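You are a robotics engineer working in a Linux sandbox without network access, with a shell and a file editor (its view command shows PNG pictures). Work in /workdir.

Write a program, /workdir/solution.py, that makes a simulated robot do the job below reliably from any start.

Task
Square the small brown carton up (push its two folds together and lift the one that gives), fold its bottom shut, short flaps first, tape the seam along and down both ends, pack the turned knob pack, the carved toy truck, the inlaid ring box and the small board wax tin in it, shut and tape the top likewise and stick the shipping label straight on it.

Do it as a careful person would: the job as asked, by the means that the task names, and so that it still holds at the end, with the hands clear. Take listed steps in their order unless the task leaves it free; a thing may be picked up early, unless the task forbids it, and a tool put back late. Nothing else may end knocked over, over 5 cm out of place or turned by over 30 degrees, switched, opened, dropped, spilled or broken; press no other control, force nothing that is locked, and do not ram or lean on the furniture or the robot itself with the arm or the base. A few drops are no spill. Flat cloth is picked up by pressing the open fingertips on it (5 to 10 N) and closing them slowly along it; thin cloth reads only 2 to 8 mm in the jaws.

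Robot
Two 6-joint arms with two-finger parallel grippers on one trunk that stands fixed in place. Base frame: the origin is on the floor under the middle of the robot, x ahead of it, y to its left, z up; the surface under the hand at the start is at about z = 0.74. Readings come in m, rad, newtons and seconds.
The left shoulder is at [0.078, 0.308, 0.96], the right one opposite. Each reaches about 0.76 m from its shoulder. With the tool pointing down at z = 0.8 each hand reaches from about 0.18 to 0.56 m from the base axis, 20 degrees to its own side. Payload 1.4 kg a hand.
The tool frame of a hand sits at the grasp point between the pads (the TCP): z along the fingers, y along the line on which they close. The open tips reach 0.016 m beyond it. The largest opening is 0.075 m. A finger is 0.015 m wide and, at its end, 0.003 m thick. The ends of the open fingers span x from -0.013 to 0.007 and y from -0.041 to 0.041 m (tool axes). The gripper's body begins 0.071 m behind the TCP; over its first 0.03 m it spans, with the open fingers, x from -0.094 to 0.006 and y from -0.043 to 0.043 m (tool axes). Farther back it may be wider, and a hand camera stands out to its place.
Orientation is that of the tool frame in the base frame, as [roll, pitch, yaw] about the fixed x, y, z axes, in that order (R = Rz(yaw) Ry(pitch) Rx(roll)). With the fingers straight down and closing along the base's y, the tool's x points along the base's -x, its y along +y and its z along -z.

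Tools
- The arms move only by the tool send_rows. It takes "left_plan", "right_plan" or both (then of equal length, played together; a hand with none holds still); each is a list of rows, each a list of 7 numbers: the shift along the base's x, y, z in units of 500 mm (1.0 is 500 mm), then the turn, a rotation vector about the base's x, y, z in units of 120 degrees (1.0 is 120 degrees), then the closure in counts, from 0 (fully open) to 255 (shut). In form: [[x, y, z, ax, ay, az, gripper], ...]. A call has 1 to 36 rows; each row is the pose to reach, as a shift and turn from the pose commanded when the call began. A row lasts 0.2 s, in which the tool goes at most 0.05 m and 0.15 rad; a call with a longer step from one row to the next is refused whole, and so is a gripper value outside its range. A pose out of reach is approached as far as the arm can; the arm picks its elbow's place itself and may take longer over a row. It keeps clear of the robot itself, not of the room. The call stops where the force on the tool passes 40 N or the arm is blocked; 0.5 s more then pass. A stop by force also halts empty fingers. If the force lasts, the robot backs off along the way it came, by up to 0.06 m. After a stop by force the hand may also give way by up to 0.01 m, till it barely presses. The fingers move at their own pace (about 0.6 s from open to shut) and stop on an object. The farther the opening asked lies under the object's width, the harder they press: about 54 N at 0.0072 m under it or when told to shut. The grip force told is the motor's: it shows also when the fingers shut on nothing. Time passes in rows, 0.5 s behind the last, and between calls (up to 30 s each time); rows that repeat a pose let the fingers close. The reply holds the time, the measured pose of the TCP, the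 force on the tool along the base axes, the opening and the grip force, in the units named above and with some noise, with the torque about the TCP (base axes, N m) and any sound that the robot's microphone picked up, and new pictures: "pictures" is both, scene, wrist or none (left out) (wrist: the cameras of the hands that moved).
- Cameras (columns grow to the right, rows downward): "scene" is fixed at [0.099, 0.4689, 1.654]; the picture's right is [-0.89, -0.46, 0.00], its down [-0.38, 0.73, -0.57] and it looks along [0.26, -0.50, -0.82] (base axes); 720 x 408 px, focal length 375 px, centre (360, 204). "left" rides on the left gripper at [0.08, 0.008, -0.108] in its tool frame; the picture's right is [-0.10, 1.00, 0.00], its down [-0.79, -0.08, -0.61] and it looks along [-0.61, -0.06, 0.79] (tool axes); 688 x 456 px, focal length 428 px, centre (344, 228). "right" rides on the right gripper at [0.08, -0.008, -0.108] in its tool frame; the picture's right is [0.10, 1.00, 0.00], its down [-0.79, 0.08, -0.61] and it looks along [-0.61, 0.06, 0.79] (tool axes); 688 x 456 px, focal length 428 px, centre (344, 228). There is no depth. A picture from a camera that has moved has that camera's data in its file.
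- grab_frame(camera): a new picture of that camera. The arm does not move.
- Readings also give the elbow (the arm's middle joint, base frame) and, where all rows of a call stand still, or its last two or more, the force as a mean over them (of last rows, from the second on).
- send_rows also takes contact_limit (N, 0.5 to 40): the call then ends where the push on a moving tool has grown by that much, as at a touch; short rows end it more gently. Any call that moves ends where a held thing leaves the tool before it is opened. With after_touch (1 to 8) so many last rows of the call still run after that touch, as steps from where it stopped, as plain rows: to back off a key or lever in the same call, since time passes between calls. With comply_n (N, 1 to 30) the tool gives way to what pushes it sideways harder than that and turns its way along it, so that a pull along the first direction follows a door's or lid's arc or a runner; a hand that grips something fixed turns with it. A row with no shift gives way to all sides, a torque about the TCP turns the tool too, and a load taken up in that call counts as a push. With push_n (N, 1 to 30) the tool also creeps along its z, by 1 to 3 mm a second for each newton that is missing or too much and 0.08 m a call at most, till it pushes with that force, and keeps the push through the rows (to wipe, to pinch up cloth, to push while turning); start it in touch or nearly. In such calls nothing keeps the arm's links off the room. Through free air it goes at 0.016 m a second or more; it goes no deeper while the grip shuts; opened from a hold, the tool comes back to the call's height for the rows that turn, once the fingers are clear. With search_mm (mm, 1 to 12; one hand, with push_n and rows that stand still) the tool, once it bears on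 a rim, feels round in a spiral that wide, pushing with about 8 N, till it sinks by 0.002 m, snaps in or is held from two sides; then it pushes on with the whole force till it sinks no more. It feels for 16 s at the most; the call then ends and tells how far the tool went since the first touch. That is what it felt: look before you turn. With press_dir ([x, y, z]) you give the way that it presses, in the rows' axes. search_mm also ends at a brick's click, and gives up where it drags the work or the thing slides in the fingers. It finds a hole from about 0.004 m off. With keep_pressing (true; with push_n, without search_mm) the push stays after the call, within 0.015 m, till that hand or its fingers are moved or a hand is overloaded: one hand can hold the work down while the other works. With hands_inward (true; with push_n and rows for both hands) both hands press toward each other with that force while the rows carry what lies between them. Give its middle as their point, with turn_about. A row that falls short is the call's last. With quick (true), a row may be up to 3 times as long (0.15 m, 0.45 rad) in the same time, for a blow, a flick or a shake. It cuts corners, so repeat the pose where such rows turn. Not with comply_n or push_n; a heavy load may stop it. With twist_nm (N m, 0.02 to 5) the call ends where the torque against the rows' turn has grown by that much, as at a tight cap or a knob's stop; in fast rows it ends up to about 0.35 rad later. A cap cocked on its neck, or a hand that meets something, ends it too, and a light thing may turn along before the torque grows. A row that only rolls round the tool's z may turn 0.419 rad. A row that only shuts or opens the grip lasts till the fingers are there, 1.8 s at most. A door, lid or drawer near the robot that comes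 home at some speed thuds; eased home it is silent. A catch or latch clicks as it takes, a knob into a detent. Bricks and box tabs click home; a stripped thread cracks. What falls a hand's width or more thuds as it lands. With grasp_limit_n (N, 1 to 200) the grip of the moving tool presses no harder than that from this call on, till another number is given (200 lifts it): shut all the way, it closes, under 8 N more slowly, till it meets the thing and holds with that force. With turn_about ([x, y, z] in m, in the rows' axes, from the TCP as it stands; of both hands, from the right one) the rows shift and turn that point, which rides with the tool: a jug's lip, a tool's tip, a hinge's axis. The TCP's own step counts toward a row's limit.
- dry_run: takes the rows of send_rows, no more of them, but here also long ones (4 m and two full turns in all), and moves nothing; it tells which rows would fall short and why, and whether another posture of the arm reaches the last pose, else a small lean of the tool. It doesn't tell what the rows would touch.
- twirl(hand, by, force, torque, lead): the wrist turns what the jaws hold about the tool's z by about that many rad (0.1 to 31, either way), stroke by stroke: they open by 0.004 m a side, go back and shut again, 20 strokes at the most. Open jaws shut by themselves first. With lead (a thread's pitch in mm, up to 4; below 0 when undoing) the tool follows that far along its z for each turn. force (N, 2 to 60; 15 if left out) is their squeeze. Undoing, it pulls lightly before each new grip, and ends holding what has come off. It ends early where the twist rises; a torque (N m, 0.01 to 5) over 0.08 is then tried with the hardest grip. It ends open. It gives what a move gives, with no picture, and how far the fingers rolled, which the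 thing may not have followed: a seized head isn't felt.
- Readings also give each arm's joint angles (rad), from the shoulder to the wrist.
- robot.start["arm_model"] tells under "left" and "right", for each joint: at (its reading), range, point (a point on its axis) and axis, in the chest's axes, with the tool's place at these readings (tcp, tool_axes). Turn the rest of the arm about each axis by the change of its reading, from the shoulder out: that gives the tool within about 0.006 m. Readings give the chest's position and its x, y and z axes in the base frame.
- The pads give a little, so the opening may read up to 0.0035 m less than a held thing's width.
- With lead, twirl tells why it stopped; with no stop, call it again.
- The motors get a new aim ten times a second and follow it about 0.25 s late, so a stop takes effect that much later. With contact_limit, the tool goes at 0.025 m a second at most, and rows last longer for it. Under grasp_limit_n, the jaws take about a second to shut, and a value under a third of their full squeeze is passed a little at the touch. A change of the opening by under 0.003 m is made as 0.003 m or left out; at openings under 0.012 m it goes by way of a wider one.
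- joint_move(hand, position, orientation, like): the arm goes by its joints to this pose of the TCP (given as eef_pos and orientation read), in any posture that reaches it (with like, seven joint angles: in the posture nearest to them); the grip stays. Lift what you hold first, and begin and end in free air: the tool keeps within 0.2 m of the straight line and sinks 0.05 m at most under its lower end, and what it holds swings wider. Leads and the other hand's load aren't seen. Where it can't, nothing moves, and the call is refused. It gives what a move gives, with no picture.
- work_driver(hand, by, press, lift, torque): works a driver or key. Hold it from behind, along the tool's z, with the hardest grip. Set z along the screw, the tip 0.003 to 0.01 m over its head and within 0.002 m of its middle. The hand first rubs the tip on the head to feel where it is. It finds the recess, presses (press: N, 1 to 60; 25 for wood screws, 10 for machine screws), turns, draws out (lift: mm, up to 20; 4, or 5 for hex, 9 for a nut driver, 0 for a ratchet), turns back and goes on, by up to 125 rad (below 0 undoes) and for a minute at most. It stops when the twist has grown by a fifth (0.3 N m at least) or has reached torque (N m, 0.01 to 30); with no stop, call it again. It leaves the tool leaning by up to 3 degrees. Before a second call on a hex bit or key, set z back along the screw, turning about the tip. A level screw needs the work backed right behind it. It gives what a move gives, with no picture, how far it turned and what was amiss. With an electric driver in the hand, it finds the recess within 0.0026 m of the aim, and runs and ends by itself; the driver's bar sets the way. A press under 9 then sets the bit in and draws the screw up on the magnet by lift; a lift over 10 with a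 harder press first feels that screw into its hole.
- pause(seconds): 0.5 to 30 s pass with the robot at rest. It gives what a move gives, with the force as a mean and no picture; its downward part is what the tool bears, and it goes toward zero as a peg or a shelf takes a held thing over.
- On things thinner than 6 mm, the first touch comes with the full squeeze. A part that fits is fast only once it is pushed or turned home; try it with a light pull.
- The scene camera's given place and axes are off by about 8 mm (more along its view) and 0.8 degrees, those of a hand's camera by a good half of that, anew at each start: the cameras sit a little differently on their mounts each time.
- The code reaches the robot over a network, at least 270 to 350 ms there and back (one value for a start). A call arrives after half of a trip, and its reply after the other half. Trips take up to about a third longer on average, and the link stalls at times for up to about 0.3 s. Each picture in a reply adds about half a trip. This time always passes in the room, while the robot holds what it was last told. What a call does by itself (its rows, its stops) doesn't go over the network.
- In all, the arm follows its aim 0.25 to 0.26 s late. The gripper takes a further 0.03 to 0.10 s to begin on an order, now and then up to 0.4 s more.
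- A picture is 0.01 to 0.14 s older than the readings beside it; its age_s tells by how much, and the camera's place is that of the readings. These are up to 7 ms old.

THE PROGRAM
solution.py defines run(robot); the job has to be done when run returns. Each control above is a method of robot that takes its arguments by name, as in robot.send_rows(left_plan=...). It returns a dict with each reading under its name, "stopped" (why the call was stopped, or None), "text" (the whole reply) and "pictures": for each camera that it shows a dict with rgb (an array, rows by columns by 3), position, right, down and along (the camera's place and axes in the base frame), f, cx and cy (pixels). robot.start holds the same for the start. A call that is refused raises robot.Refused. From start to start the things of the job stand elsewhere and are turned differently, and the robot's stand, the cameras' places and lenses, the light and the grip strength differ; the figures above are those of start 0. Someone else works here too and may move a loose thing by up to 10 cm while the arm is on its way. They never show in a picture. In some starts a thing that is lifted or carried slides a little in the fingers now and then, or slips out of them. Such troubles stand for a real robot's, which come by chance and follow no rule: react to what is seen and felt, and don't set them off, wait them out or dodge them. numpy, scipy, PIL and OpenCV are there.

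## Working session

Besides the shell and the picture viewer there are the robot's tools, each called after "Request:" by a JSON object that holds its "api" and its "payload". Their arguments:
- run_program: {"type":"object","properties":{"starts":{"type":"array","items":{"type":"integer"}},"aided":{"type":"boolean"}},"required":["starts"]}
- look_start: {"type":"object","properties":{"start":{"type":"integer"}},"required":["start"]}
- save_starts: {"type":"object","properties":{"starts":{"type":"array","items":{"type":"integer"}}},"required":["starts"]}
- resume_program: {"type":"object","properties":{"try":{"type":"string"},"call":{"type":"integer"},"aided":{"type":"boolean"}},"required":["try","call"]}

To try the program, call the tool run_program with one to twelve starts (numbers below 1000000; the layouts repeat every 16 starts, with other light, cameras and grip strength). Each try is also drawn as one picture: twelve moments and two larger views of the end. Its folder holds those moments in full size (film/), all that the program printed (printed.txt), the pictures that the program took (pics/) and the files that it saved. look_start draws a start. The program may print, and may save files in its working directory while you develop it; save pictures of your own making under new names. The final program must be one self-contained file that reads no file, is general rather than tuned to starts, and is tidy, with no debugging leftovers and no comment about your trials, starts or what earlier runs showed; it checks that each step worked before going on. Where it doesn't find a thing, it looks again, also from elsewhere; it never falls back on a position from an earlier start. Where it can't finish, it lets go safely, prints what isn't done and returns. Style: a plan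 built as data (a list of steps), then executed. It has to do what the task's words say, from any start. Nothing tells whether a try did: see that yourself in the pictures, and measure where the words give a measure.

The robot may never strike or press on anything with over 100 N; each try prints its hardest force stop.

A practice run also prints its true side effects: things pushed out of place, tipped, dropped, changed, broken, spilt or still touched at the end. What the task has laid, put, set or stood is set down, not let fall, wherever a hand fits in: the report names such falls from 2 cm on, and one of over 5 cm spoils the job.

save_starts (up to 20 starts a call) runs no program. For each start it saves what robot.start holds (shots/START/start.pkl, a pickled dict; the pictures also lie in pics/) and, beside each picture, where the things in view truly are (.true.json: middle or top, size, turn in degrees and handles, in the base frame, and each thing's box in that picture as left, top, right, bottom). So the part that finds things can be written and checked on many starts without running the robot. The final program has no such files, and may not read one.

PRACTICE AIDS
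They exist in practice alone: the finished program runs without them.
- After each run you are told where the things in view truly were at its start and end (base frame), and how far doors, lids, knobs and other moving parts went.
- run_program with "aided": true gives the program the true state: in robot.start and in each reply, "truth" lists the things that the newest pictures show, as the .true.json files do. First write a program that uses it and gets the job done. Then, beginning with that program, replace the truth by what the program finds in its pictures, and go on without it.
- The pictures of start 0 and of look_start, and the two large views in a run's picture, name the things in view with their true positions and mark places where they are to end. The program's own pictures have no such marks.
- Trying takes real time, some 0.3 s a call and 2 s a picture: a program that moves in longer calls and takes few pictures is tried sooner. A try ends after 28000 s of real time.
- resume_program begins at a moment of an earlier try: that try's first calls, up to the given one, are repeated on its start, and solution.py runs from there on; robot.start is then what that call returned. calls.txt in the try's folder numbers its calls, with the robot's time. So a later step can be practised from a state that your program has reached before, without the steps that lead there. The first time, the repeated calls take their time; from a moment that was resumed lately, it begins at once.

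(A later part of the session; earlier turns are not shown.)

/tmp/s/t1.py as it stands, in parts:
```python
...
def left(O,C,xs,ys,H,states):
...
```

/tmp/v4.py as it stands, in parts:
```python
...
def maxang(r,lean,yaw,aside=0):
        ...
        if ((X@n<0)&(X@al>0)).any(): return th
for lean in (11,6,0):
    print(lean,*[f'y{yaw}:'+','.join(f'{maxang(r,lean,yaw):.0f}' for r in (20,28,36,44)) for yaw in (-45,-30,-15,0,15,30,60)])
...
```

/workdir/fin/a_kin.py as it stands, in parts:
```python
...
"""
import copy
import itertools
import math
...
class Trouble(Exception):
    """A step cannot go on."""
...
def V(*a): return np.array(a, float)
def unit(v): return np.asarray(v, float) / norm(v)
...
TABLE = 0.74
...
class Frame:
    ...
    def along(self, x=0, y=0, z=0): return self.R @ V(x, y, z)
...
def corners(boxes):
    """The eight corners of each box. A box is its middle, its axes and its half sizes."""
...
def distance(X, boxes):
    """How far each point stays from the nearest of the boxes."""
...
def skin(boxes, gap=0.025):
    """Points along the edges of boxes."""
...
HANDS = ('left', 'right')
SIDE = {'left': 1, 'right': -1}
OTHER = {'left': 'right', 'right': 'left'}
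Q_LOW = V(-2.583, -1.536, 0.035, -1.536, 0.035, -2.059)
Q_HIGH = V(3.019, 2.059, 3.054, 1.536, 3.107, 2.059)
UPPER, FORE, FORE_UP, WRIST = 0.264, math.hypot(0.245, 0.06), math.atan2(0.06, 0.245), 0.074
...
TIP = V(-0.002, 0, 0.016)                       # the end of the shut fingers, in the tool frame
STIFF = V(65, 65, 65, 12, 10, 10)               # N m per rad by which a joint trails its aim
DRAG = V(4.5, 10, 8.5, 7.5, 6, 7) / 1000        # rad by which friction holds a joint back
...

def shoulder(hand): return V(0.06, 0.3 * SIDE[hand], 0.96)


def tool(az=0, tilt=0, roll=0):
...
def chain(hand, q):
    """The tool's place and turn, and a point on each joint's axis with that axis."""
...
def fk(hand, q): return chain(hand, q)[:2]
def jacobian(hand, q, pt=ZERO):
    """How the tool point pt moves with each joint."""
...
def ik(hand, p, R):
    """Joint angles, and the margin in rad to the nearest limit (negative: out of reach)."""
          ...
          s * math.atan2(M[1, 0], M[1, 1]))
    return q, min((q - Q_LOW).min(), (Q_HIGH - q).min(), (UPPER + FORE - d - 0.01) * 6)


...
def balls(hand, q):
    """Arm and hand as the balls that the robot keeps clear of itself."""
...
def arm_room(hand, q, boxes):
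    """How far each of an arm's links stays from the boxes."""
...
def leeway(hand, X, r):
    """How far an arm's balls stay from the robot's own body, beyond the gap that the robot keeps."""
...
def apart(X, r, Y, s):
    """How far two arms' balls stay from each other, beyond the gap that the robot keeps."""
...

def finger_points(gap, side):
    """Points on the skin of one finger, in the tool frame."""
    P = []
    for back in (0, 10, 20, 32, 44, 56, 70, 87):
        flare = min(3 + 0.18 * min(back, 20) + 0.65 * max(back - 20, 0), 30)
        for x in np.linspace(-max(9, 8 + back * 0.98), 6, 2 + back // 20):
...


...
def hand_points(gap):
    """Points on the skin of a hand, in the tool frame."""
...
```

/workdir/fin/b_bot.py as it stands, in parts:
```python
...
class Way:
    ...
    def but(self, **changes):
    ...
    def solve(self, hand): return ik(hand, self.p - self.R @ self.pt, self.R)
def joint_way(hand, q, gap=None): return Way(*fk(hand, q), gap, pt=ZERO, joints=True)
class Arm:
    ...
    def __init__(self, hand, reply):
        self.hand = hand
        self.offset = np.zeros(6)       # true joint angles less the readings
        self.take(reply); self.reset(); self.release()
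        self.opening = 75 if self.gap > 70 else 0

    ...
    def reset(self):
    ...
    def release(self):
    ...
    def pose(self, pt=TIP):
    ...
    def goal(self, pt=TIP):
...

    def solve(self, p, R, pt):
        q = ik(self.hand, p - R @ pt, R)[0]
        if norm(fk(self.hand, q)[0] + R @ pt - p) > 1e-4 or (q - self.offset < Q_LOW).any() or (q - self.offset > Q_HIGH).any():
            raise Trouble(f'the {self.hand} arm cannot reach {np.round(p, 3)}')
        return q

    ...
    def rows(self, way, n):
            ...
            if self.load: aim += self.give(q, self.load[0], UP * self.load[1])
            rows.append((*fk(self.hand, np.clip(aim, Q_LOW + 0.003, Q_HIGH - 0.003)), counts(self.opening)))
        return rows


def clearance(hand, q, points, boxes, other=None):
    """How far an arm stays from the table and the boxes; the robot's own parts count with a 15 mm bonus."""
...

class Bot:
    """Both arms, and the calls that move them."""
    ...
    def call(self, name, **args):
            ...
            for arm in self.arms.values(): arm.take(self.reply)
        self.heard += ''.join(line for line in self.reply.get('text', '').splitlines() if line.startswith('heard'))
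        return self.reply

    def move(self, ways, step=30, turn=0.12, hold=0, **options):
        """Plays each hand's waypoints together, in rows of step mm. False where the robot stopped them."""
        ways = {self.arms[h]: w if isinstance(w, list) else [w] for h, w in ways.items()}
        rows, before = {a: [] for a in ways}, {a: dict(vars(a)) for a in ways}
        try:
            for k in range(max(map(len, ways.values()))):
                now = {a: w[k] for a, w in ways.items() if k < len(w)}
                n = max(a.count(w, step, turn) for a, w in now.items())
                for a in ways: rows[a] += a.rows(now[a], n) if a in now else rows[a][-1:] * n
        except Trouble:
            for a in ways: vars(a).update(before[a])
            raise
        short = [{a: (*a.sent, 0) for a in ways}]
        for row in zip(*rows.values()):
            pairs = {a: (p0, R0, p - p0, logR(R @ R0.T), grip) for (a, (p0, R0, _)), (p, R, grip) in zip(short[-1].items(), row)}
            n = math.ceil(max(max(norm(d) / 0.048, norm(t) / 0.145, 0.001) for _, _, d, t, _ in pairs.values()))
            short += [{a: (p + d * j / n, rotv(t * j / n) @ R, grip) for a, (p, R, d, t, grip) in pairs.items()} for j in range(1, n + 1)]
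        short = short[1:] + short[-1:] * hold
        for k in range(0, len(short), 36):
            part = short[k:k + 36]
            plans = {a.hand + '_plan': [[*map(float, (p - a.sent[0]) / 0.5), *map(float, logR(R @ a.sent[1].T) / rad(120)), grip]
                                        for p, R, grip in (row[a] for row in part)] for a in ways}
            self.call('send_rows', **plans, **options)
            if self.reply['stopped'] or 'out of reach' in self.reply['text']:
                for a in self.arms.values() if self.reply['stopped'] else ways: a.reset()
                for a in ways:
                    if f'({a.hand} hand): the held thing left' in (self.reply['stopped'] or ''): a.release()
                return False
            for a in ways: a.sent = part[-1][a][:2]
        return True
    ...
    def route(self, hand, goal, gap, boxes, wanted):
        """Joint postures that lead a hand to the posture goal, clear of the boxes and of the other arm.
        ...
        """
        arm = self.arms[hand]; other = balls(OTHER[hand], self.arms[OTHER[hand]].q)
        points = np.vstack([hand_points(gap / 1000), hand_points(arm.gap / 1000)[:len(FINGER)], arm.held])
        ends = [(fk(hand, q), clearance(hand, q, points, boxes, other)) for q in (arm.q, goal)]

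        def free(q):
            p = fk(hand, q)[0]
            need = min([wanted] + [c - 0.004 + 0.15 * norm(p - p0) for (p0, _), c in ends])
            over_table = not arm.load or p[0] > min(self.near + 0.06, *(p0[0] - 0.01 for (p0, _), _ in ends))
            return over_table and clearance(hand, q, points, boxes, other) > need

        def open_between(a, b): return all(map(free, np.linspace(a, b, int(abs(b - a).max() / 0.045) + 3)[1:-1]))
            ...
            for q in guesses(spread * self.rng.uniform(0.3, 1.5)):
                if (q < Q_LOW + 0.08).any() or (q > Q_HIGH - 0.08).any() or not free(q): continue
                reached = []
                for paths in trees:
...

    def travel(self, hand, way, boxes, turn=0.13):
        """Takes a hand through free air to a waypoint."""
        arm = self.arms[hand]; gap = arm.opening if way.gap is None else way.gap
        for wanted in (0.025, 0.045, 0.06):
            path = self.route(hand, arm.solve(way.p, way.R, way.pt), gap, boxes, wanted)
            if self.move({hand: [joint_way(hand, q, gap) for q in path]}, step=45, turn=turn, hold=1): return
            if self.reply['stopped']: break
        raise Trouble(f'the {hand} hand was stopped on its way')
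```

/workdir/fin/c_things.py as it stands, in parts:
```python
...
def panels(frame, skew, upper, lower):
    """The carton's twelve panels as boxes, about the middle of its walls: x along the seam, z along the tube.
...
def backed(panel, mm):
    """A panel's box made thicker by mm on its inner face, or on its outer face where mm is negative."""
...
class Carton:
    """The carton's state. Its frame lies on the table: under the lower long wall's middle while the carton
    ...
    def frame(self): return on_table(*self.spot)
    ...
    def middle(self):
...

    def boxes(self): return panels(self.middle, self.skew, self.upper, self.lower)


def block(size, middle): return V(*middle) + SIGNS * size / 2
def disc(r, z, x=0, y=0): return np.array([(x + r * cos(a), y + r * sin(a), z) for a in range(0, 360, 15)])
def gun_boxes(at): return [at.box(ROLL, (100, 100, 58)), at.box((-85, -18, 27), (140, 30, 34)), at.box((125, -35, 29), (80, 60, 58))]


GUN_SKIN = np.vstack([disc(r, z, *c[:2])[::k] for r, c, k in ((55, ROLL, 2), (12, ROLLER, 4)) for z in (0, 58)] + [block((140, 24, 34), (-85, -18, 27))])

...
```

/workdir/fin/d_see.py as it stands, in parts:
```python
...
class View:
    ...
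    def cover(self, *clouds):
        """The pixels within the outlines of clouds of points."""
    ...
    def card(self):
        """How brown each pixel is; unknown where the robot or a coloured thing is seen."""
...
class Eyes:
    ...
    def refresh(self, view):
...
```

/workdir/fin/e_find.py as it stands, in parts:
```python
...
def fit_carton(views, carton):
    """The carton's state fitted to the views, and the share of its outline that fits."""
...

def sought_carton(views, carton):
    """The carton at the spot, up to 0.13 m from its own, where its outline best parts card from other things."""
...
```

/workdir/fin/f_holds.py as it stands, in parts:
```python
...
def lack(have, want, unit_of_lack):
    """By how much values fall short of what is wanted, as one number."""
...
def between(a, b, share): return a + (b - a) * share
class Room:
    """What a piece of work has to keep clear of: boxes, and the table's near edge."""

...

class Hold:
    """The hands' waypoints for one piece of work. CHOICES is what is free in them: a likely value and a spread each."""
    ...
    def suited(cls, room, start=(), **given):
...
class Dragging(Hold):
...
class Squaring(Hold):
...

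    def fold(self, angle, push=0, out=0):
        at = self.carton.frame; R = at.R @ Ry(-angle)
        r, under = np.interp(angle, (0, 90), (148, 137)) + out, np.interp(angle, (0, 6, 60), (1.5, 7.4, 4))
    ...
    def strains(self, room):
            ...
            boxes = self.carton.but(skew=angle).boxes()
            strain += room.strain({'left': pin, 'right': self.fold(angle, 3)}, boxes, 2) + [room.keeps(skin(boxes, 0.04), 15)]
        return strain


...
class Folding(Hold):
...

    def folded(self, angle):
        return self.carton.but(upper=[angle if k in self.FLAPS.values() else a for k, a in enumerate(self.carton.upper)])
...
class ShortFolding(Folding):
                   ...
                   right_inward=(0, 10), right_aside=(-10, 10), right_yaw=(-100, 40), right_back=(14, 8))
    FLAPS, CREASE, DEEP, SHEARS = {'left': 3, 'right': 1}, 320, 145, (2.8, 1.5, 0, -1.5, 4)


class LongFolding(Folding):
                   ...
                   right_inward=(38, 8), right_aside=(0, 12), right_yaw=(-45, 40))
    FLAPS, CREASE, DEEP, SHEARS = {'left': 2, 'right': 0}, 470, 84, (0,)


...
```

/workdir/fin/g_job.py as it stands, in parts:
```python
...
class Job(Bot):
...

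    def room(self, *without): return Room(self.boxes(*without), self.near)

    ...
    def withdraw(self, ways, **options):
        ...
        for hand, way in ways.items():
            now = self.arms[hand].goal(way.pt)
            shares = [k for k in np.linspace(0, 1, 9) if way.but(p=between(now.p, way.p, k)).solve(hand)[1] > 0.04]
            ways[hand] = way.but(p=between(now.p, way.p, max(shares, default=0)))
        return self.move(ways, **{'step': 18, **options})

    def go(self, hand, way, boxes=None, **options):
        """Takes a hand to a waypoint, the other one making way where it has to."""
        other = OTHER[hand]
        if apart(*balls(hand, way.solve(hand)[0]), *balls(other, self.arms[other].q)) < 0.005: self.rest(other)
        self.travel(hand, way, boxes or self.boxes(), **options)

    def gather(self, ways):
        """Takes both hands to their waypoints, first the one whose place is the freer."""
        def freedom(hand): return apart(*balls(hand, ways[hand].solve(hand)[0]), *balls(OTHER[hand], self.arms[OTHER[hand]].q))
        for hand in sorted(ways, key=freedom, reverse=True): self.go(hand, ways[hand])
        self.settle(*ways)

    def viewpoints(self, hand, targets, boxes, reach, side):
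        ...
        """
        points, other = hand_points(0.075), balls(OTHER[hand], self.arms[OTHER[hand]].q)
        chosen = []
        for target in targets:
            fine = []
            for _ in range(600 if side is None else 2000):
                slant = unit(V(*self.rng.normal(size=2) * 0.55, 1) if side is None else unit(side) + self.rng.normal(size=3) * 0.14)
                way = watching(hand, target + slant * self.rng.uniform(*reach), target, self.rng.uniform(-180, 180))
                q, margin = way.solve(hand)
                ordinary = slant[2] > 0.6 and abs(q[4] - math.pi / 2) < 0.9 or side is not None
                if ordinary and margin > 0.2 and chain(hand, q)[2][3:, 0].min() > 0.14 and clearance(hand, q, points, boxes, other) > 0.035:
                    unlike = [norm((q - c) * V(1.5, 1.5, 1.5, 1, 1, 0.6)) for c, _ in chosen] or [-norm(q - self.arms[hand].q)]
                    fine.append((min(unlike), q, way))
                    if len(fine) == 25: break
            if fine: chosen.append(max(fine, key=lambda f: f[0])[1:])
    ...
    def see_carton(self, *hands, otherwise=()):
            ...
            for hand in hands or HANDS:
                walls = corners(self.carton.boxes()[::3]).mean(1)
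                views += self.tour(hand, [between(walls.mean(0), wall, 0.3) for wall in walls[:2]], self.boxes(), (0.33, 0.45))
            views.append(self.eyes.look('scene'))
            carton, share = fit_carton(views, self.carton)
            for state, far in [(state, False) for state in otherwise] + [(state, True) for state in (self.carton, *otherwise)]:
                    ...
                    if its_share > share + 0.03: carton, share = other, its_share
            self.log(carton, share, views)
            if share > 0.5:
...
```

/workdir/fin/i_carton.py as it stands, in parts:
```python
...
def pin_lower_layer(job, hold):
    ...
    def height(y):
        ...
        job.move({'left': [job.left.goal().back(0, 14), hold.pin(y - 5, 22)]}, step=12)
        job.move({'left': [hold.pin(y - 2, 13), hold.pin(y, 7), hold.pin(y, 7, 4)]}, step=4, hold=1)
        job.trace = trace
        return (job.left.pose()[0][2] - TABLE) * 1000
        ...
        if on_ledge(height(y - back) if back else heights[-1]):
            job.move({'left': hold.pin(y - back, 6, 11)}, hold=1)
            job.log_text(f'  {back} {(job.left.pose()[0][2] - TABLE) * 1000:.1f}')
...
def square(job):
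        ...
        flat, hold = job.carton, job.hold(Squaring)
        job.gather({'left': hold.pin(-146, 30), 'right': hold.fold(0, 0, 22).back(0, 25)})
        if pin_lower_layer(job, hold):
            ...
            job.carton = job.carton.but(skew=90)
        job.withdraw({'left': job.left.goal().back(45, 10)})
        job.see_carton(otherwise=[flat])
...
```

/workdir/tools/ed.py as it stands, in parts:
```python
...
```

```bash
cd /workdir && cat > /tmp/p1.py <<'EOF'
exec(open('/workdir/tools/ed.py').read())
sub('fin/b_bot.py',
"""        self.offset = np.zeros(6)       # true joint angles less the readings
""","""        self.offset = np.zeros(6)       # true joint angles less the readings
        self.adrift = False             # whether the robot's command may differ from the one last sent
""",
"""    def solve(self, p, R, pt):
        q = ik(self.hand, p - R @ pt, R)[0]
        if norm(fk(self.hand, q)[0] + R @ pt - p) > 1e-4 or (q - self.offset < Q_LOW).any() or (q - self.offset > Q_HIGH).any():
""","""    def solve(self, p, R, pt):
        q = ik(self.hand, p - R @ pt, R)[0]
        if norm(fk(self.hand, q)[0] + R @ pt - p) > 1e-4 or to_limits(q - self.offset).min() < -0.03:
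""",
"np.clip(aim, Q_LOW + 0.003, Q_HIGH - 0.003)","np.clip(aim, Q_LOW + 0.008, Q_HIGH - 0.008)")
cut('fin/b_bot.py','def clearance(','class Bot','''def clearance(hand, q, points, boxes):
    """How far an arm, with these points in its tool frame, stays from the table and the boxes."""
    p, R = fk(hand, q); P = p + points @ R.T
    return min(P[:, 2].min() - TABLE, distance(P, boxes).min(), arm_room(hand, q, boxes).min())


''')
sub('fin/b_bot.py',
"""            if self.reply['stopped'] or 'out of reach' in self.reply['text']:
                for a in self.arms.values() if self.reply['stopped'] else ways: a.reset()
                for a in ways:
                    if f'({a.hand} hand): the held thing left' in (self.reply['stopped'] or ''): a.release()
                return False
""","""            if self.reply['stopped']: return False
            if 'out of reach' in self.reply['text']:
                for a in ways: a.reset(); a.adrift = True
                self.realign()
                return False
""",
"""        self.heard += ''.join(line for line in self.reply.get('text', '').splitlines() if line.startswith('heard'))
        return self.reply
""","""        self.heard += ''.join(line for line in self.reply.get('text', '').splitlines() if line.startswith('heard'))
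        if self.reply.get('stopped'):
            for hand, arm in self.arms.items():
                arm.reset(); arm.adrift = False
                if f'({hand} hand): the held thing left' in self.reply['stopped']: arm.release()
        return self.reply

    def realign(self):
        \"\"\"Rows are relative, so an arm whose rows have fallen short is told its pose anew.\"\"\"
        for arm in filter(lambda arm: arm.adrift, self.arms.values()):
            with contextlib.suppress(self.robot.Refused):
                self.call('joint_move', hand=arm.hand, position=arm.sent[0].tolist(), like=list(self.reply[arm.hand + '_joint angles']),
                          orientation=Rotation.from_matrix(arm.sent[1]).as_euler('xyz').tolist())
                arm.adrift = False

    def own_room(self, hand):
        \"\"\"A function of an arm's posture: how far the robot reckons it to be from its body and from the other arm.\"\"\"
        other = balls(OTHER[hand], ik(OTHER[hand], *self.arms[OTHER[hand]].sent)[0])

        def room(q):
            X, r = balls(hand, q - self.arms[hand].offset)
            return min(leeway(hand, X, r), apart(X, r, *other))
        return room
""",
"""        arm = self.arms[hand]; other = balls(OTHER[hand], self.arms[OTHER[hand]].q)
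""","""        arm, own_room = self.arms[hand], self.own_room(hand)
""",
"""        ends = [(fk(hand, q), clearance(hand, q, points, boxes, other)) for q in (arm.q, goal)]

        def free(q):
            p = fk(hand, q)[0]
            need = min([wanted] + [c - 0.004 + 0.15 * norm(p - p0) for (p0, _), c in ends])
            over_table = not arm.load or p[0] > min(self.near + 0.06, *(p0[0] - 0.01 for (p0, _), _ in ends))
            return over_table and clearance(hand, q, points, boxes, other) > need
""","""        ends = [(fk(hand, q), V(clearance(hand, q, points, boxes) - 0.004, own_room(q) - 0.002)) for q in (arm.q, goal)]

        def free(q):
            p = fk(hand, q)[0]
            need = np.min([(wanted, wanted - 0.015)] + [have + 0.15 * norm(p - p0) for (p0, _), have in ends], 0)
            over_table = not arm.load or p[0] > min(self.near + 0.06, *(p0[0] - 0.01 for (p0, _), _ in ends))
            return over_table and own_room(q) > need[1] and clearance(hand, q, points, boxes) > need[0]
""",
"""                if (q < Q_LOW + 0.08).any() or (q > Q_HIGH - 0.08).any() or not free(q): continue
""","""                if to_limits(q - arm.offset).min() < 0.06 or not free(q): continue
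""")
cut('fin/b_bot.py','    def travel(',None,'''    def travel(self, hand, way, boxes, turn=0.13):
        """Takes a hand through free air to a waypoint, or as near to it as the robot lets it."""
        arm = self.arms[hand]; gap = arm.opening if way.gap is None else way.gap
        options = {} if arm.load else {'grasp_limit_n': FULL_SQUEEZE}
        for wanted in (0.025, 0.04, 0.055):
            path = self.route(hand, arm.solve(way.p, way.R, way.pt), gap, boxes, wanted)
            if self.move({hand: [joint_way(hand, q, gap) for q in path]}, step=45, turn=turn, hold=1, **options): return self.realign()
            if self.reply['stopped']: break
            if norm(arm.pose(way.pt)[0] - way.p) < 0.015: return
        raise Trouble(f'the {hand} hand was stopped on its way')
''')
sub('fin/a_kin.py',"import copy\n","import contextlib\nimport copy\n",
"def shoulder(hand): return V(0.06, 0.3 * SIDE[hand], 0.96)\n","def shoulder(hand): return V(0.06, 0.3 * SIDE[hand], 0.96)\ndef to_limits(q): return np.minimum(q - Q_LOW, Q_HIGH - q)\n",
"min((q - Q_LOW).min(), (Q_HIGH - q).min(), (UPPER","min(to_limits(q).min(), (UPPER",
"STIFF = V(","FULL_SQUEEZE = 200\nSTIFF = V(",
"""def finger_points(gap, side):
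    \"\"\"Points on the skin of one finger, in the tool frame.\"\"\"
    P = []
    for back in (0, 10, 20, 32, 44, 56, 70, 87):
""","""def finger_points(gap, side, backs=(0, 10, 20, 32, 44, 56, 70, 87)):
    \"\"\"Points on the skin of one finger, these mm behind its end, in the tool frame.\"\"\"
    P = []
    for back in backs:
""")
cut('fin/f_holds.py','    """What a piece of work has to keep clear of','class Hold:','''    """What a piece of work has to keep clear of: boxes, the table's near edge, and the robot with its arms' joint offsets."""

    def __init__(self, boxes, near, offsets): self.boxes, self.near, self.offsets = boxes, near, offsets
    def keeps(self, points, mm): return lack(distance(points, self.boxes), mm / 1000, 0.006)
    def bears(self, points, mm): return lack(np.asarray(points)[..., 0], self.near + mm / 1000, 0.005)

    def strain(self, ways, work=(), mm=7):
        """What stands against the hands being at these waypoints, with the boxes of the work about them."""
        strain, arms = [], []
        for hand, way in ways.items():
            q, margin = way.solve(hand)
            give = jacobian(hand, q, way.pt).T @ way.F / STIFF
            aims = q - self.offsets[hand] + np.outer((0, 1) if way.F.any() else 0, give)
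            arms.append([balls(hand, aim) for aim in aims])
            points = hand_points(way.gap / 1000)
            P = way.p + (points[points[:, 2] < -0.01] - way.pt) @ way.R.T
            strain += [lack(np.r_[margin - 0.02, to_limits(aims).min(0)], 0.14, 0.05), lack(-abs(give), -0.14, 0.02),
                       lack(min(leeway(hand, *arm) for arm in arms[-1]), 0.011, 0.004), lack(arms[-1][0][0][3:5, 0], 0.07, 0.015),
                       lack(P[:, 2], TABLE + 0.008, 0.004), self.keeps(P, 15), lack(distance(P, work), mm / 1000, 0.004),
                       lack(arm_room(hand, q, [*self.boxes, *work]), 0.015, 0.005)]
        return strain + [lack([apart(*a[k], *b[k]) for k in (0, -1)], 0.011, 0.005) for a, b in itertools.combinations(arms, 2)]


class Sweep(Room):
    """Gathers the points near the table that a piece of work passes through."""

    def __init__(self, *holds):
        super().__init__([], 0, dict.fromkeys(HANDS, 0))
        self.points = np.zeros((0, 3))
        for hold in holds: hold.strains(self)

    def keeps(self, points, mm):
        self.points = np.vstack([self.points, points[points[:, 2] < TABLE + 0.09]])
        return 0


''')
sub('fin/f_holds.py',
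"""    def fold(self, angle, push=0, out=0):
""","""    def unpinned(self): return self.pin(-142, 22)

    def fold(self, angle, push=0, out=0):
""",
"""            strain += room.strain({'left': pin, 'right': self.fold(angle, 3)}, boxes, 2) + [room.keeps(skin(boxes, 0.04), 15)]
        return strain
""","""            strain += room.strain({'left': pin, 'right': self.fold(angle, 3)}, boxes, 2) + [room.keeps(skin(boxes, 0.04), 10)]
        return strain + room.strain({'left': self.unpinned(), 'right': self.fold(60)})
""")
sub('fin/g_job.py',
"Room(self.boxes(*without), self.near)","Room(self.boxes(*without), self.near, {hand: arm.offset for hand, arm in self.arms.items()})",
"""            now = self.arms[hand].goal(way.pt)
            shares = [k for k in np.linspace(0, 1, 9) if way.but(p=between(now.p, way.p, k)).solve(hand)[1] > 0.04]
            ways[hand] = way.but(p=between(now.p, way.p, max(shares, default=0)))
""","""            arm, own_room = self.arms[hand], self.own_room(hand)
            for p in np.linspace(way.p, arm.goal(way.pt).p, 9):
                ways[hand] = way.but(p=p)
                q, margin = ways[hand].solve(hand)
                if min(margin + 0.03, *to_limits(q - arm.offset)) > 0.04 and own_room(q) > min(0.003, own_room(arm.q) - 0.002): break
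""",
"""        other = OTHER[hand]
        if apart(*balls(hand, way.solve(hand)[0]), *balls(other, self.arms[other].q)) < 0.005: self.rest(other)
""","""        if self.freedom(hand, way) < 0.005: self.rest(OTHER[hand])
""",
"""    def go(self, hand, way""","""    def freedom(self, hand, way):
        \"\"\"How far an arm at a waypoint would be from the other arm.\"\"\"
        arm, other = self.arms[hand], self.arms[OTHER[hand]]
        return apart(*balls(hand, way.solve(hand)[0] - arm.offset), *balls(other.hand, other.q - other.offset))

    def go(self, hand, way""",
"""        def freedom(hand): return apart(*balls(hand, ways[hand].solve(hand)[0]), *balls(OTHER[hand], self.arms[OTHER[hand]].q))
        for hand in sorted(ways, key=freedom, reverse=True): self.go(hand, ways[hand])
""","""        for hand in sorted(ways, key=lambda hand: -self.freedom(hand, ways[hand])): self.go(hand, ways[hand])
""",
"points, other = hand_points(0.075), balls(OTHER[hand], self.arms[OTHER[hand]].q)\n        chosen = []","points, own_room, chosen = hand_points(0.075), self.own_room(hand), []",
"""                if ordinary and margin > 0.2 and chain(hand, q)[2][3:, 0].min() > 0.14 and clearance(hand, q, points, boxes, other) > 0.035:
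""","""                if (ordinary and margin > 0.2 and chain(hand, q)[2][3:, 0].min() > 0.14
                        and own_room(q) > 0.02 and clearance(hand, q, points, boxes) > 0.035):
""")
sub('fin/i_carton.py',
"job.gather({'left': hold.pin(-146, 30),","job.gather({'left': hold.unpinned(),",
"job.withdraw({'left': job.left.goal().back(45, 10)})","job.withdraw({'left': hold.unpinned()})",
"""        job.move({'left': [hold.pin(y - 2, 13), hold.pin(y, 7), hold.pin(y, 7, 4)]}, step=4, hold=1)
""","""        job.move({'left': [hold.pin(y - 2, 13), hold.pin(y, 7), *(hold.pin(y, 7, push) for push in (1.3, 2.7, 4))]}, step=4, hold=1)
""",
"job.move({'left': hold.pin(y - back, 6, 11)}, hold=1)","job.move({'left': [hold.pin(y - back, 6, push) for push in (7, 11)]}, hold=1)")
EOF
python3 /tmp/p1.py && grep -n "tools/lays\|def lay\|XE\b" tools/lays.py | head; cat tools/lays.py | head -30; grep -n "" runs/094_start16/log.txt | sed -n 1,60p | cut -c1-260
```

```text
6:def lay(k):
10:def fixed(k): return Room([b for n,s in lay(k).items() for b in shape(n,s)],XE[k])
exec(open('/workdir/tools/L.py').read())
from truth import *
LEAF=[(.71,-.305,0),(.617,-.252,4),(.71,-.255,0),(.569,-.323,3),(.83,-.29,0),(.66,-.265,0),(.71,-.265,-5),(.75,-.17,0),(.745,-.35,0),(.70,-.16,0),(.713,-.125,0),(.68,-.33,0),(.644,-.284,4),(.65,-.185,0),(.60,-.17,0),(.725,-.22,0)]
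SIDES=[.35,.33,.43,.344,.296,.37,.4,.45,.35,.45,.49,.28,.444,.35,.4,.44]
FLAT=[(.506,-.221,-89),(.382,-.209,-96),(.523,-.255,-116),(.302,-.241,-66),(.551,-.217,-120),(.365,-.21,-100),(.414,-.129,-28),(.423,-.136,-75),(.494,-.114,-99),(.464,-.133,-95),(.448,-.163,2),(.33,-.221,-87),(.362,-.193,-1),(.418,-.194,-73),(.316,-.078,-58),(.437,-.09,-100)]
def lay(k):
    T=things(k);t=T.get('shipping label');f=T.get('label feeder')
    lab=V(*t['centre'][:2],t['yaw']) if t else shifted(V(*f['centre'][:2],f['yaw']),0,-26)
    return dict(feeder=lab,leaflet=V(*LEAF[k]))
def fixed(k): return Room([b for n,s in lay(k).items() for b in shape(n,s)],XE[k])
def show(h): return ' '.join(f'{n}={getattr(h,n):.{0 if abs(c[1])>1 else 2}f}' for n,c in h.CHOICES.items())+f' | {h.left_over:.1f}'
def why(h,room_,th=0.7):
    S=Room.strain;log={}
    def st(self,ways,work=(),mm=7):
        r=S(self,ways,work,mm);K=['lim','give','self','behind','table','fixed','work','arm'];names=[h_[0]+':'+k for h_ in ways for k in K]+['apart']
        for n,v in zip(names,r):
            if v>th: log[n]=max(log.get(n,0),v)
        return [0*v for v in r]
    Room.strain=st;r=max(h.strains(room_));Room.strain=S
    if r>th: log['other']=r
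    return ' '.join(f'{n}={v:.1f}' for n,v in log.items())
def each(h,room):
    S=Room.strain;K=['lim','give','self','behind','table','fixed','work','arm'];n=[0]
    def st(self,ways,work=(),mm=7):
        r=S(self,ways,work,mm);names=[h_[0]+':'+k for h_ in ways for k in K]+['apart']
        print(n[0],' '.join(f'{a}={v:.1f}' for a,v in zip(names,r) if v>0.3), *[fmt(np.degrees(w.solve(h_)[0])) for h_,w in ways.items()]);n[0]+=1
        return r
    Room.strain=st;h.strains(room);Room.strain=S
1:  see #39 [512 -215 -88] 0.96 n18 err[-6 6 -0]1
2:0 look the table over #39 cpu9 real103 
3:  layout [430 -88 -73] [416 -84 -41] [445 -64 -82] [454 -63 -91] [0.3]
4:1 choose where to work #39 cpu20 real131 
5:  Dragging -0.01 0.00 4 -85 -61 28 3 140 -20 8 0 | 0.2
6:  wax  #39 0.1 l0[324 88 -160][333 140 -160]
7:  toy  #54 5.2 l40[495 22 98][553 200 98]
8:  ring #69 0.2 l10[366 -52 -102][333 240 -102]
9:  Dragging -0.01 0.00 4 -85 -61 28 3 140 -20 8 0 | 0.2
10:  ['[-9 5]', '[-8 6]']
11:  ['[-8 4]', '[-7 6]']
12:  ['[-5 2]', '[-6 3]']
13:  see #104 [438 -94 -74] 0.97 n5 err[-4 5 -0]0
14:  Squaring -25 75 35 174 29 | 0.9
15:  Raising -0 47 19 88 0.30 0.00 0.00 | 2.5
16:  Dragging -0.00 0.00 0 -30 20 18 0 140 -20 8 0 | 0.0
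17:  Dragging -0.00 0.00 0 -30 20 18 0 140 -20 8 0 | 0.0
18:  ['[-5 3]', '[-4 4]']
19:  ['[-4 3]', '[-3 3]']
20:  ['[-4 3]', '[-3 3]']
21:  see #122 [438 -92 -73] 0.97 n5 err[-5 4 -0]1
22:  Squaring -25 75 35 175 29 | 0.5
23:  #130 NOTE stopped in row 7 (left hand): the force on the tool passed its limit at 40 N (the readings []
24:  ledge -115 [2.6 6.8 2.5 2.5 2.6 2.3 2.6 2.4 2.4 3.5 4.5 4.8 8.8]
25:    2 2.7
26:  #163 NOTE stopped in row 4 (left hand): the arm was blocked (arm near the robot's body); the command []
27:  #164 NOTE None ["left hand out of reach, approached as far as the arm can: row 1 (row 1: the arm would meet the robot's body; short by 0."]
28:  #165 NOTE None ["left hand out of reach, approached as far as the arm can: row 1 (row 1: the arm would meet the robot's body; short by 0."]
29:  #166 NOTE None ["left hand out of reach, approached as far as the arm can: row 1 (row 1: the arm would meet the robot's body; short by 0."]
30:  see #171 [440 -84 -74] 0.92 n3 sk90 [0 1 -3 1] err[-8 4 -0]0
31:2 square the carton up #171 cpu20 real508 
32:  Raising 0 46 19 89 0.30 0.00 0.00 | 2.8
33:  #173 NOTE None ["left hand out of reach, approached as far as the arm can: row 1 (row 1: the arm would meet the robot's body; short by 0."]
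34:  see #190 [411 -83 -39] 0.79 n5 sk83 [-1 5 -0 2] err[3 7 0]1
35:3 stand it bottom up #190 cpu5 real569 
36:  ShortFolding 15 36 26 -2 -32 15 -5 -18 -107 10 | 0.6
37:  [-2 -6] [1.3 -0.1] [-6 1];  [14 12] [1.5 1.1] [-6 4] 16 14;  [31 32] [1.2 0.8] [-3 2] 34 30;  [48 52] [1.1 0.7] [-5 -4] 50 51;  [59 63] [1.1 1.0] [-6 -5] 58 63;  [71 87] [0.6 0.8] [-7 -8] 70 86;  [76 107] [0.5 1.1] [-8 -10] 74 110;  [79 113] [0.7 1.0] [-7
38:  TROUBLE #284 fold_pair: a flap does not stay folded
39:  see #296 [417 -89 -42] 0.69 n5 sk85 [-2 84 -0 84] err[-2 8 0]1
40:  ShortFolding 13 36 27 -3 -28 14 -3 -18 -106 10 | 0.9
41:  [-5 -3] [1.4 -0.7] [-0 1] 48 75;  [22 34] [0.5 -0.0] [-10 -2] 48 75;  [43 74] [0.3 0.0] [-4 -16] 48 75;  [61 93] [0.6 0.3] [-0 -15] 57 93;  [77 102] [0.5 1.0] [-1 -14] 73 102;  [85 107] [0.9 1.7] [-2 -8] 80 106;  [86 124] [1.3 1.2] [-2 -8] 82 122;  [86 12
42:4 fold the short bottom flaps #338 cpu17 real968 
43:  LongFolding -2 52 35 23 -73 38 0 -45 | 0.0
44:  [-3 -4] [-0.1 -0.4] [0 2] 82 91;  [14 13] [0.9 1.2] [5 1] 14 15 82 91;  [25 25] [1.0 1.4] [5 4] 24 25 83 91;  [46 45] [0.7 0.9] [1 6] 40 47 86 91;  [62 66] [0.8 1.1] [1 2] 58 64 88 91;  [77 90] [0.8 1.0] [-1 -0] 75 91;  [90 91] [0.9 1.1] [2 -3] 89 91;  se
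45:5 fold the long bottom flaps #361 cpu4 real1049 
46:  gun #361 0.4 r30[493 -598 29][373 -560 35]
47:  Taping 83 40.03 -63 28 -32 53 -38 30 -45 | 0.1
48:  #395 heard: rip
49:  #396 heard: rip
50:  #399 heard: rip
51:  #400 heard: rip
52:  #401 heard: rip
53:  #404 heard: rip, rip, rip
54:  #405 heard: rip
55:  #406 heard: rip
56:  #407 heard: rip
57:  #408 heard: snap
58:  see #429 [422 -88 -40] 0.76 n5 sk89 [90 90 90 90] err[4 6 0]2
59:  tape [0.52 0.59 0.64 0.67 0.71 0.23 0.24 nan nan] bb=90 fb=90 ft=2 lb=91 lW=90 rb=91 c[365 -149 866]-42/90
60:6 tape the bottom #431 cpu8 real1321 
```

```bash
cd /workdir && sed -i 's/for b in shape(n,s)\],XE\[k\])/for b in shape(n,s)],XE[k],dict.fromkeys(HANDS,0))/' tools/lays.py && cat > /tmp/p2.py <<'EOF'
exec(open('/workdir/tools/ed.py').read())
sub('fin/f_holds.py',
"""    FLAPS, CREASE, DEEP, SHEARS = {'left': 3, 'right': 1}, 320, 145, (2.8, 1.5, 0, -1.5, 4)
""","""    FLAPS, CREASE, DEEP = {'left': 3, 'right': 1}, 320, 145
    SHELL = np.vstack([finger_points(0, side, range(22, 62, 3)) for side in (-1, 1)]) - TIP

    def strains(self, room):
        flaps, deepest = self.folded(self.DEEP).boxes()[1::3], {k: self.push(hand, self.DEEP) for hand, k in self.FLAPS.items()}
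        return super().strains(room) + [lack(distance(way.p + self.SHELL @ way.R.T, [backed(flaps[k], 25)]).min(), 0.001, 0.0015) for k, way in deepest.items()]
""",
"470, 84, (0,)\n","470, 84\n","FLAPS, CREASE, DEEP, SHEARS = {'left': 2","FLAPS, CREASE, DEEP = {'left': 2")
EOF
python3 /tmp/p2.py; cat > /tmp/v5.py <<'EOF'
exec(open('/workdir/tools/lays.py').read())
src=open('/tmp/v4.py').read();exec(src[src.index('# dense'):src.index('for lean in')])
for spot in ((.42,-.10,-40),(.40,-.15,-40),(.44,-.08,-45)):
  for lower in (0,90):
    c=Carton(spot,False,90,lower=[lower]*4);room=fixed(0)
    h=ShortFolding.suited(room,carton=c);print(lower,show(h),why(h,room,.4),[maxang(h.r,getattr(h,s+'_inward')-getattr(h,s+'_back'),getattr(h,s+'_yaw'),getattr(h,s+'_aside')) for s in HANDS])
EOF
python3 /tmp/v5.py | sed 's/left_/l/g;s/right_/r/g'
```

```text
0 shift=28 r=38 linward=16 laside=-2 lyaw=-14 lback=19 rinward=-13 raside=-13 ryaw=-120 rback=10 | 0.6 r:lim=0.4 r:work=0.5 apart=0.6 [np.float64(153.5), np.float64(156.0)]
90 shift=33 r=37 linward=14 laside=1 lyaw=-19 lback=22 rinward=-5 raside=-12 ryaw=-114 rback=17 | 0.3  [np.float64(155.5), np.float64(156.0)]
0 shift=34 r=38 linward=18 laside=-2 lyaw=-3 lback=15 rinward=-7 raside=-8 ryaw=-133 rback=10 | 1.9 r:lim=0.4 r:work=1.9 other=1.7 [np.float64(155.5), np.float64(153.0)]
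90 shift=28 r=38 linward=17 laside=-2 lyaw=-15 lback=21 rinward=-3 raside=-8 ryaw=-112 rback=18 | 0.6 l:work=0.6 apart=0.6 other=0.5 [np.float64(154.0), np.float64(155.5)]
0 shift=23 r=34 linward=16 laside=-4 lyaw=-15 lback=18 rinward=-15 raside=-12 ryaw=-122 rback=8 | 0.8 r:lim=0.8 l:work=0.5 r:work=0.7 [np.float64(155.5), np.float64(156.0)]
90 shift=26 r=39 linward=16 laside=-1 lyaw=-6 lback=22 rinward=-6 raside=-11 ryaw=-119 rback=16 | 0.5 apart=0.5 other=0.4 [np.float64(160.5), np.float64(155.5)]
```

```bash
cd /workdir && cat > /tmp/p3.py <<'EOF'
exec(open('/workdir/tools/ed.py').read())
sub('fin/e_find.py',
"def sought_carton(views, carton):",'''def card_measure(views):
    """A function of the carton's state: by how many square cm card outweighs other things within its outline in the views."""
    fields = [np.nan_to_num(view.card() - 0.5) for view in views]

    def shown(carton):
        C = corners(carton.boxes())
        return sum(field[v.cover(*C)].sum() * (100 * norm(v.p - carton.middle.origin) / v.f) ** 2 for v, field in zip(views, fields))
    return shown


def seen_carton(views, states):
    """The carton as the views show it, and the share of its outline that fits. It is sought about the states, the first
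    being the likeliest; then each upper flap is tried open and folded."""
    shown = card_measure(views)
    def best(fits): return max(fits, key=lambda fit: shown(fit[0]) + 20 * (fit is fits[0]))

    fit = best([fit_carton(views, state) for state in states])
    if fit[1] < 0.65: fit = best([fit] + [fit_carton(views, sought_carton(views, state)) for state in states])
    for _ in range(4 * (not fit[0].lying)):
        other = max(fit[0].variants(), key=shown)
        if shown(other) < shown(fit[0]) + 5: break
        last, fit = fit, best([fit, fit_carton(views, other)])
        if fit is last: break
    return fit


def sought_carton(views, carton):''')
sub('fin/c_things.py',
"""    def boxes(self): return panels(self.middle, self.skew, self.upper, self.lower)
""","""    def boxes(self): return panels(self.middle, self.skew, self.upper, self.lower)
    def with_flaps(self, flaps, angle): return self.but(upper=np.where(np.isin(range(4), flaps), angle, self.upper))

    def variants(self):
        \"\"\"The states in which one upper flap, or a pair, stands quite otherwise.\"\"\"
        for pair, angles in (((1, 3), (5, 45, 84)), ((0, 2), (5, 50, 90))):
            for flaps, angle in itertools.product((pair, *pair), angles):
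                if abs(self.upper[np.ravel(flaps)] - angle).min() > 25: yield self.with_flaps(flaps, angle)
""")
cut('fin/g_job.py',"            carton, share = fit_carton(views, self.carton)","            self.log(carton","            carton, share = seen_carton(views, (self.carton, *otherwise))\n")
cut('fin/f_holds.py',"    def folded(self, angle):","    def strains","    def folded(self, angle): return self.carton.with_flaps(list(self.FLAPS.values()), angle)\n\n")
EOF
python3 /tmp/p3.py; cat > /tmp/v6.py <<'EOF'
exec(open('/workdir/tools/L.py').read())
for s in sys.argv[1].split(','):
  for k in (4,5,6,7,9,11,13,14,15,16,'fail'):
    f=f'/workdir/runs/094_start{s}/'+(f's{k}' if k!='fail' else k)+'.pkl'
    if not os.path.exists(f): continue
    job=load_state(f)
    if not hasattr(job,'views'): continue
    views=[job.eyes.refresh(v) for v in job.views[:5]];t=time.time()
    c,sh=seen_carton(views,[job.carton]);S=card_measure(views)
    e='top' if c.lower.min()>45 else 'bottom'
    tr=[job.T.get(f'carton {w} {e} flap',{}).get('now',np.nan) for w in ('front','right','back','left')]
    print(s,k,fmt(job.carton.upper),'->',fmt(c.upper),f'{sh:.2f} true',fmt(tr),f'next {max(map(S,c.variants()))-S(c):.0f} d{norm(c.spot[:2]-job.carton.spot[:2])*1000:.0f} t{time.time()-t:.1f}',flush=True)
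EOF
export OMP_NUM_THREADS=1 OPENBLAS_NUM_THREADS=1; python3 /tmp/v6.py 16,20,18 > /tmp/o1.txt 2>&1 & python3 /tmp/v6.py 22,23,17 > /tmp/o2.txt 2>&1; wait; cat /tmp/o1.txt /tmp/o2.txt
```

```text
16 4 [-1 5 -0 2] -> [-1 5 -0 2] 0.79 true [0 1 0 0] next -55 d0 t0.4
16 5 [0 84 -0 84] -> [0 84 -0 84] 0.83 true [-1 91 -1 82] next -2 d0 t0.4
16 6 [55 84 54 84] -> [55 84 55 84] 0.81 true [53 91 52 87] next -11 d0 t0.3
16 7 [90 90 90 90] -> [90 90 90 90] 0.76 true [90 91 90 91] next -9 d0 t0.3
16 9 [3 5 0 2] -> [3 6 0 1] 0.80 true [-1 -0 1 0] next -10 d1 t0.3
16 11 [1 2 -1 -0] -> [1 2 -1 -0] 0.91 true [-1 -0 1 -2] next -15 d0 t0.2
16 13 [1 0 0 -0] -> [1 0 0 -0] 0.93 true [-1 -2 1 -2] next 0 d0 t0.2
16 14 [-2 84 -0 84] -> [-2 84 -0 84] 0.88 true [-2 81 -1 87] next -0 d0 t0.3
16 15 [53 84 54 84] -> [53 84 54 84] 0.83 true [52 88 53 87] next -6 d0 t0.3
16 16 [90 90 90 90] -> [90 90 90 90] 0.76 true [53 87 49 88] next 9 d0 t0.6
16 fail [90 90 90 90] -> [90 90 90 90] 0.67 true [53 88 53 88] next 3 d0 t0.3
20 4 [-1 0 2 2] -> [-1 0 2 2] 0.79 true [0 1 1 0] next -51 d0 t0.3
20 5 [-3 84 -0 84] -> [-3 84 -0 84] 0.85 true [-1 90 -1 83] next -8 d0 t0.3
20 6 [52 84 51 84] -> [52 84 51 84] 0.78 true [52 90 50 88] next -11 d0 t0.3
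20 7 [90 90 90 90] -> [90 90 90 90] 0.78 true [90 91 90 90] next -17 d0 t0.3
20 9 [3 5 0 -1] -> [3 6 0 -2] 0.84 true [-0 0 1 -0] next -13 d0 t0.3
20 11 [2 3 4 0] -> [2 3 4 0] 0.90 true [-0 0 1 -0] next -5 d0 t0.2
20 13 [-0 -0 2 1] -> [-0 -0 2 1] 0.93 true [-0 -2 0 -0] next -19 d0 t0.2
20 14 [0 84 2 84] -> [0 84 2 84] 0.85 true [-0 81 -1 84] next 0 d0 t0.3
20 15 [51 84 46 84] -> [51 84 46 84] 0.66 true [46 86 6 87] next 19 d0 t0.6
20 16 [90 90 90 90] -> [4 90 90 90] 0.74 true [52 87 4 88] next 4 d0 t1.3
20 fail [90 90 90 90] -> [5 90 90 90] 0.66 true [53 87 3 88] next -5 d1 t1.3
18 4 [-0 4 2 -0] -> [-0 5 2 -0] 0.81 true [0 1 -0 0] next -44 d0 t0.3
18 5 [-1 84 -1 84] -> [-1 84 -1 84] 0.83 true [-2 89 -1 86] next -6 d0 t0.3
18 6 [51 84 52 84] -> [51 84 52 84] 0.89 true [53 89 53 88] next -9 d0 t0.3
18 7 [90 90 90 90] -> [90 90 90 90] 0.66 true [90 91 90 90] next -9 d0 t0.3
18 9 [1 2 2 1] -> [1 2 2 1] 0.78 true [-1 -0 1 1] next -26 d0 t0.3
18 11 [1 -1 -0 3] -> [1 -1 -0 3] 0.90 true [-1 -0 1 -0] next -5 d0 t0.2
18 13 [1 1 0 1] -> [1 2 0 1] 0.88 true [-1 -2 1 -0] next -6 d0 t0.2
18 14 [1 84 0 84] -> [1 84 0 84] 0.76 true [-1 81 1 84] next 0 d0 t0.3
18 15 [54 84 50 84] -> [55 84 50 84] 0.80 true [49 87 52 87] next -5 d0 t0.3
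18 16 [90 90 90 90] -> [90 90 90 90] 0.59 true [90 90 90 90] next -9 d0 t1.1
18 fail [90 90 90 90] -> [90 90 90 90] 0.79 true [90 90 90 90] next -13 d0 t0.3
22 4 [2 -0 -1 -0] -> [2 -0 -1 -0] 0.91 true [0 0 1 0] next -58 d0 t0.4
22 5 [1 84 -5 84] -> [1 84 -5 84] 0.87 true [-1 90 -1 84] next -5 d0 t0.4
22 6 [47 84 47 84] -> [47 84 46 84] 0.86 true [46 90 48 87] next -9 d0 t0.3
22 7 [90 90 90 90] -> [90 90 90 90] 0.90 true [90 90 90 90] next -10 d0 t0.3
22 9 [2 0 -3 -0] -> [2 0 -3 -0] 0.90 true [-1 -0 1 0] next -23 d0 t0.4
22 11 [4 1 -3 -4] -> [4 2 -3 -4] 0.91 true [-1 -0 1 -1] next -3 d0 t0.2
22 13 [3 1 -5 -0] -> [3 0 -5 0] 0.84 true [-1 -2 1 -1] next -1 d0 t0.2
22 14 [2 84 -4 84] -> [2 84 -1 84] 0.91 true [-1 81 -0 86] next -0 d0 t0.3
22 15 [52 84 46 84] -> [16 84 46 84] 0.94 true [44 86 13 87] next -10 d0 t0.6
22 fail [90 90 90 90] -> [14 90 90 90] 0.88 true [53 87 13 87] next 5 d0 t0.9
23 4 [1 -0 -1 1] -> [1 -0 -1 1] 0.79 true [0 1 1 0] next -64 d0 t0.3
23 5 [-2 84 -3 84] -> [-2 84 -3 84] 0.81 true [-2 90 -1 84] next -12 d0 t0.3
23 6 [52 84 53 84] -> [53 84 54 84] 0.94 true [53 90 53 88] next -12 d0 t0.3
23 7 [90 90 90 90] -> [90 90 90 90] 0.80 true [90 92 90 91] next -13 d2 t0.3
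23 9 [-1 -1 0 1] -> [-1 -1 1 2] 0.87 true [-1 -0 0 0] next -14 d0 t0.3
23 11 [-0 1 -0 0] -> [-0 1 -0 0] 0.93 true [-0 -0 0 -0] next -3 d0 t0.2
23 13 [-1 2 2 2] -> [-1 3 3 2] 0.87 true [-0 -0 0 2] next -1 d0 t0.2
23 14 [-2 84 1 84] -> [-2 84 1 84] 0.89 true [-0 79 -1 85] next -0 d1 t0.3
23 15 [50 84 45 84] -> [2 84 45 84] 0.82 true [43 85 2 87] next -5 d3 t0.6
23 fail [90 90 90 90] -> [-0 90 90 90] 0.86 true [53 87 -1 88] next 8 d0 t1.6
17 4 [1 2 2 3] -> [1 2 2 3] 0.80 true [0 0 1 0] next -28 d0 t0.3
17 5 [-0 84 -2 84] -> [-0 84 -2 84] 0.81 true [-1 90 -1 84] next -1 d0 t0.3
17 6 [52 84 47 84] -> [52 84 46 84] 0.75 true [50 90 48 88] next -4 d1 t0.3
17 7 [90 90 90 90] -> [90 90 90 90] 0.81 true [90 90 90 90] next -20 d0 t0.3
17 9 [4 1 -4 1] -> [4 1 -4 1] 0.80 true [-4 -0 1 1] next -12 d0 t0.3
17 11 [4 0 -4 3] -> [4 0 -4 3] 0.83 true [-4 -0 1 -1] next 0 d0 t0.2
17 13 [5 -0 -4 1] -> [7 -0 -4 1] 0.89 true [-4 -2 -0 -1] next 0 d0 t0.2
17 14 [-2 84 -5 84] -> [-2 84 -5 84] 0.87 true [-4 81 -2 86] next -0 d0 t0.3
17 15 [55 84 56 84] -> [54 84 57 84] 0.80 true [53 88 52 88] next -7 d0 t0.3
17 16 [90 90 90 90] -> [90 90 90 90] 0.84 true [90 90 90 90] next -7 d0 t0.3
17 fail [90 90 90 90] -> [90 90 90 90] 0.78 true [90 90 90 90] next -9 d0 t0.3
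```

```bash
cd /workdir && cat > /tmp/p4.py <<'EOF'
exec(open('/workdir/tools/ed.py').read())
sub('fin/e_find.py',
"    def best(fits): return max(fits, key=lambda fit: shown(fit[0]) + 20 * (fit is fits[0]))","    def best(fits): return max(fits, key=lambda fit: shown(fit[0]) + 8 * (fit is fits[0]))")
sub('fin/g_job.py',
"""            for _ in range(600 if side is None else 2000):
                slant = unit(V(*self.rng.normal(size=2) * 0.55, 1) if side is None else unit(side) + self.rng.normal(size=3) * 0.14)
""","""            for spread in np.linspace(0.1, 0.5, 600 if side is None else 2000):
                slant = unit(V(*self.rng.normal(size=2) * 0.55, 1) if side is None else unit(side) + self.rng.normal(size=3) * spread)
""",
"if len(fine) == 25: break","if len(fine) == (25 if side is None else 8): break",
"""                walls = corners(self.carton.boxes()[::3]).mean(1)
                views += self.tour(hand, [between(walls.mean(0), wall, 0.3) for wall in walls[:2]], self.boxes(), (0.33, 0.45))
""","""                for side in (None, None if self.carton.lying else self.carton.frame.along(0, SIDE[hand], 1.1)):
                    views += self.tour(hand, [corners(self.carton.boxes()[::3]).mean((0, 1))], self.boxes(), (0.33, 0.45), side)
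""")
EOF
python3 /tmp/p4.py; sed -n '/def viewpoints/,/def spot_of/p' fin/g_job.py
```

```text
    def viewpoints(self, hand, targets, boxes, reach, side):
        """One viewpoint on each target, in postures that differ as much as they can, in a short order.

        With side, they lie about that way from the target.
        """
        points, own_room, chosen = hand_points(0.075), self.own_room(hand), []
        for target in targets:
            fine = []
            for spread in np.linspace(0.1, 0.5, 600 if side is None else 2000):
                slant = unit(V(*self.rng.normal(size=2) * 0.55, 1) if side is None else unit(side) + self.rng.normal(size=3) * spread)
                way = watching(hand, target + slant * self.rng.uniform(*reach), target, self.rng.uniform(-180, 180))
                q, margin = way.solve(hand)
                ordinary = slant[2] > 0.6 and abs(q[4] - math.pi / 2) < 0.9 or side is not None
                if (ordinary and margin > 0.2 and chain(hand, q)[2][3:, 0].min() > 0.14
                        and own_room(q) > 0.02 and clearance(hand, q, points, boxes) > 0.035):
                    unlike = [norm((q - c) * V(1.5, 1.5, 1.5, 1, 1, 0.6)) for c, _ in chosen] or [-norm(q - self.arms[hand].q)]
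                    fine.append((min(unlike), q, way))
                    if len(fine) == (25 if side is None else 8): break
            if fine: chosen.append(max(fine, key=lambda f: f[0])[1:])
        q = self.arms[hand].q
        while chosen:
            q, way = chosen.pop(int(np.argmin([abs(c - q).max() for c, _ in chosen])))
            yield way

    def tour(self, hand, targets, boxes, reach=(0.27, 0.42), side=None):
        """Takes a hand's picture of each target that it can get a view of."""
        for way in self.viewpoints(hand, targets, boxes, reach, side):
            try: self.travel(hand, way, boxes)
            except Trouble: continue
            yield self.eyes.look(hand)

    def spot_of(self, name, views, near=None):
```

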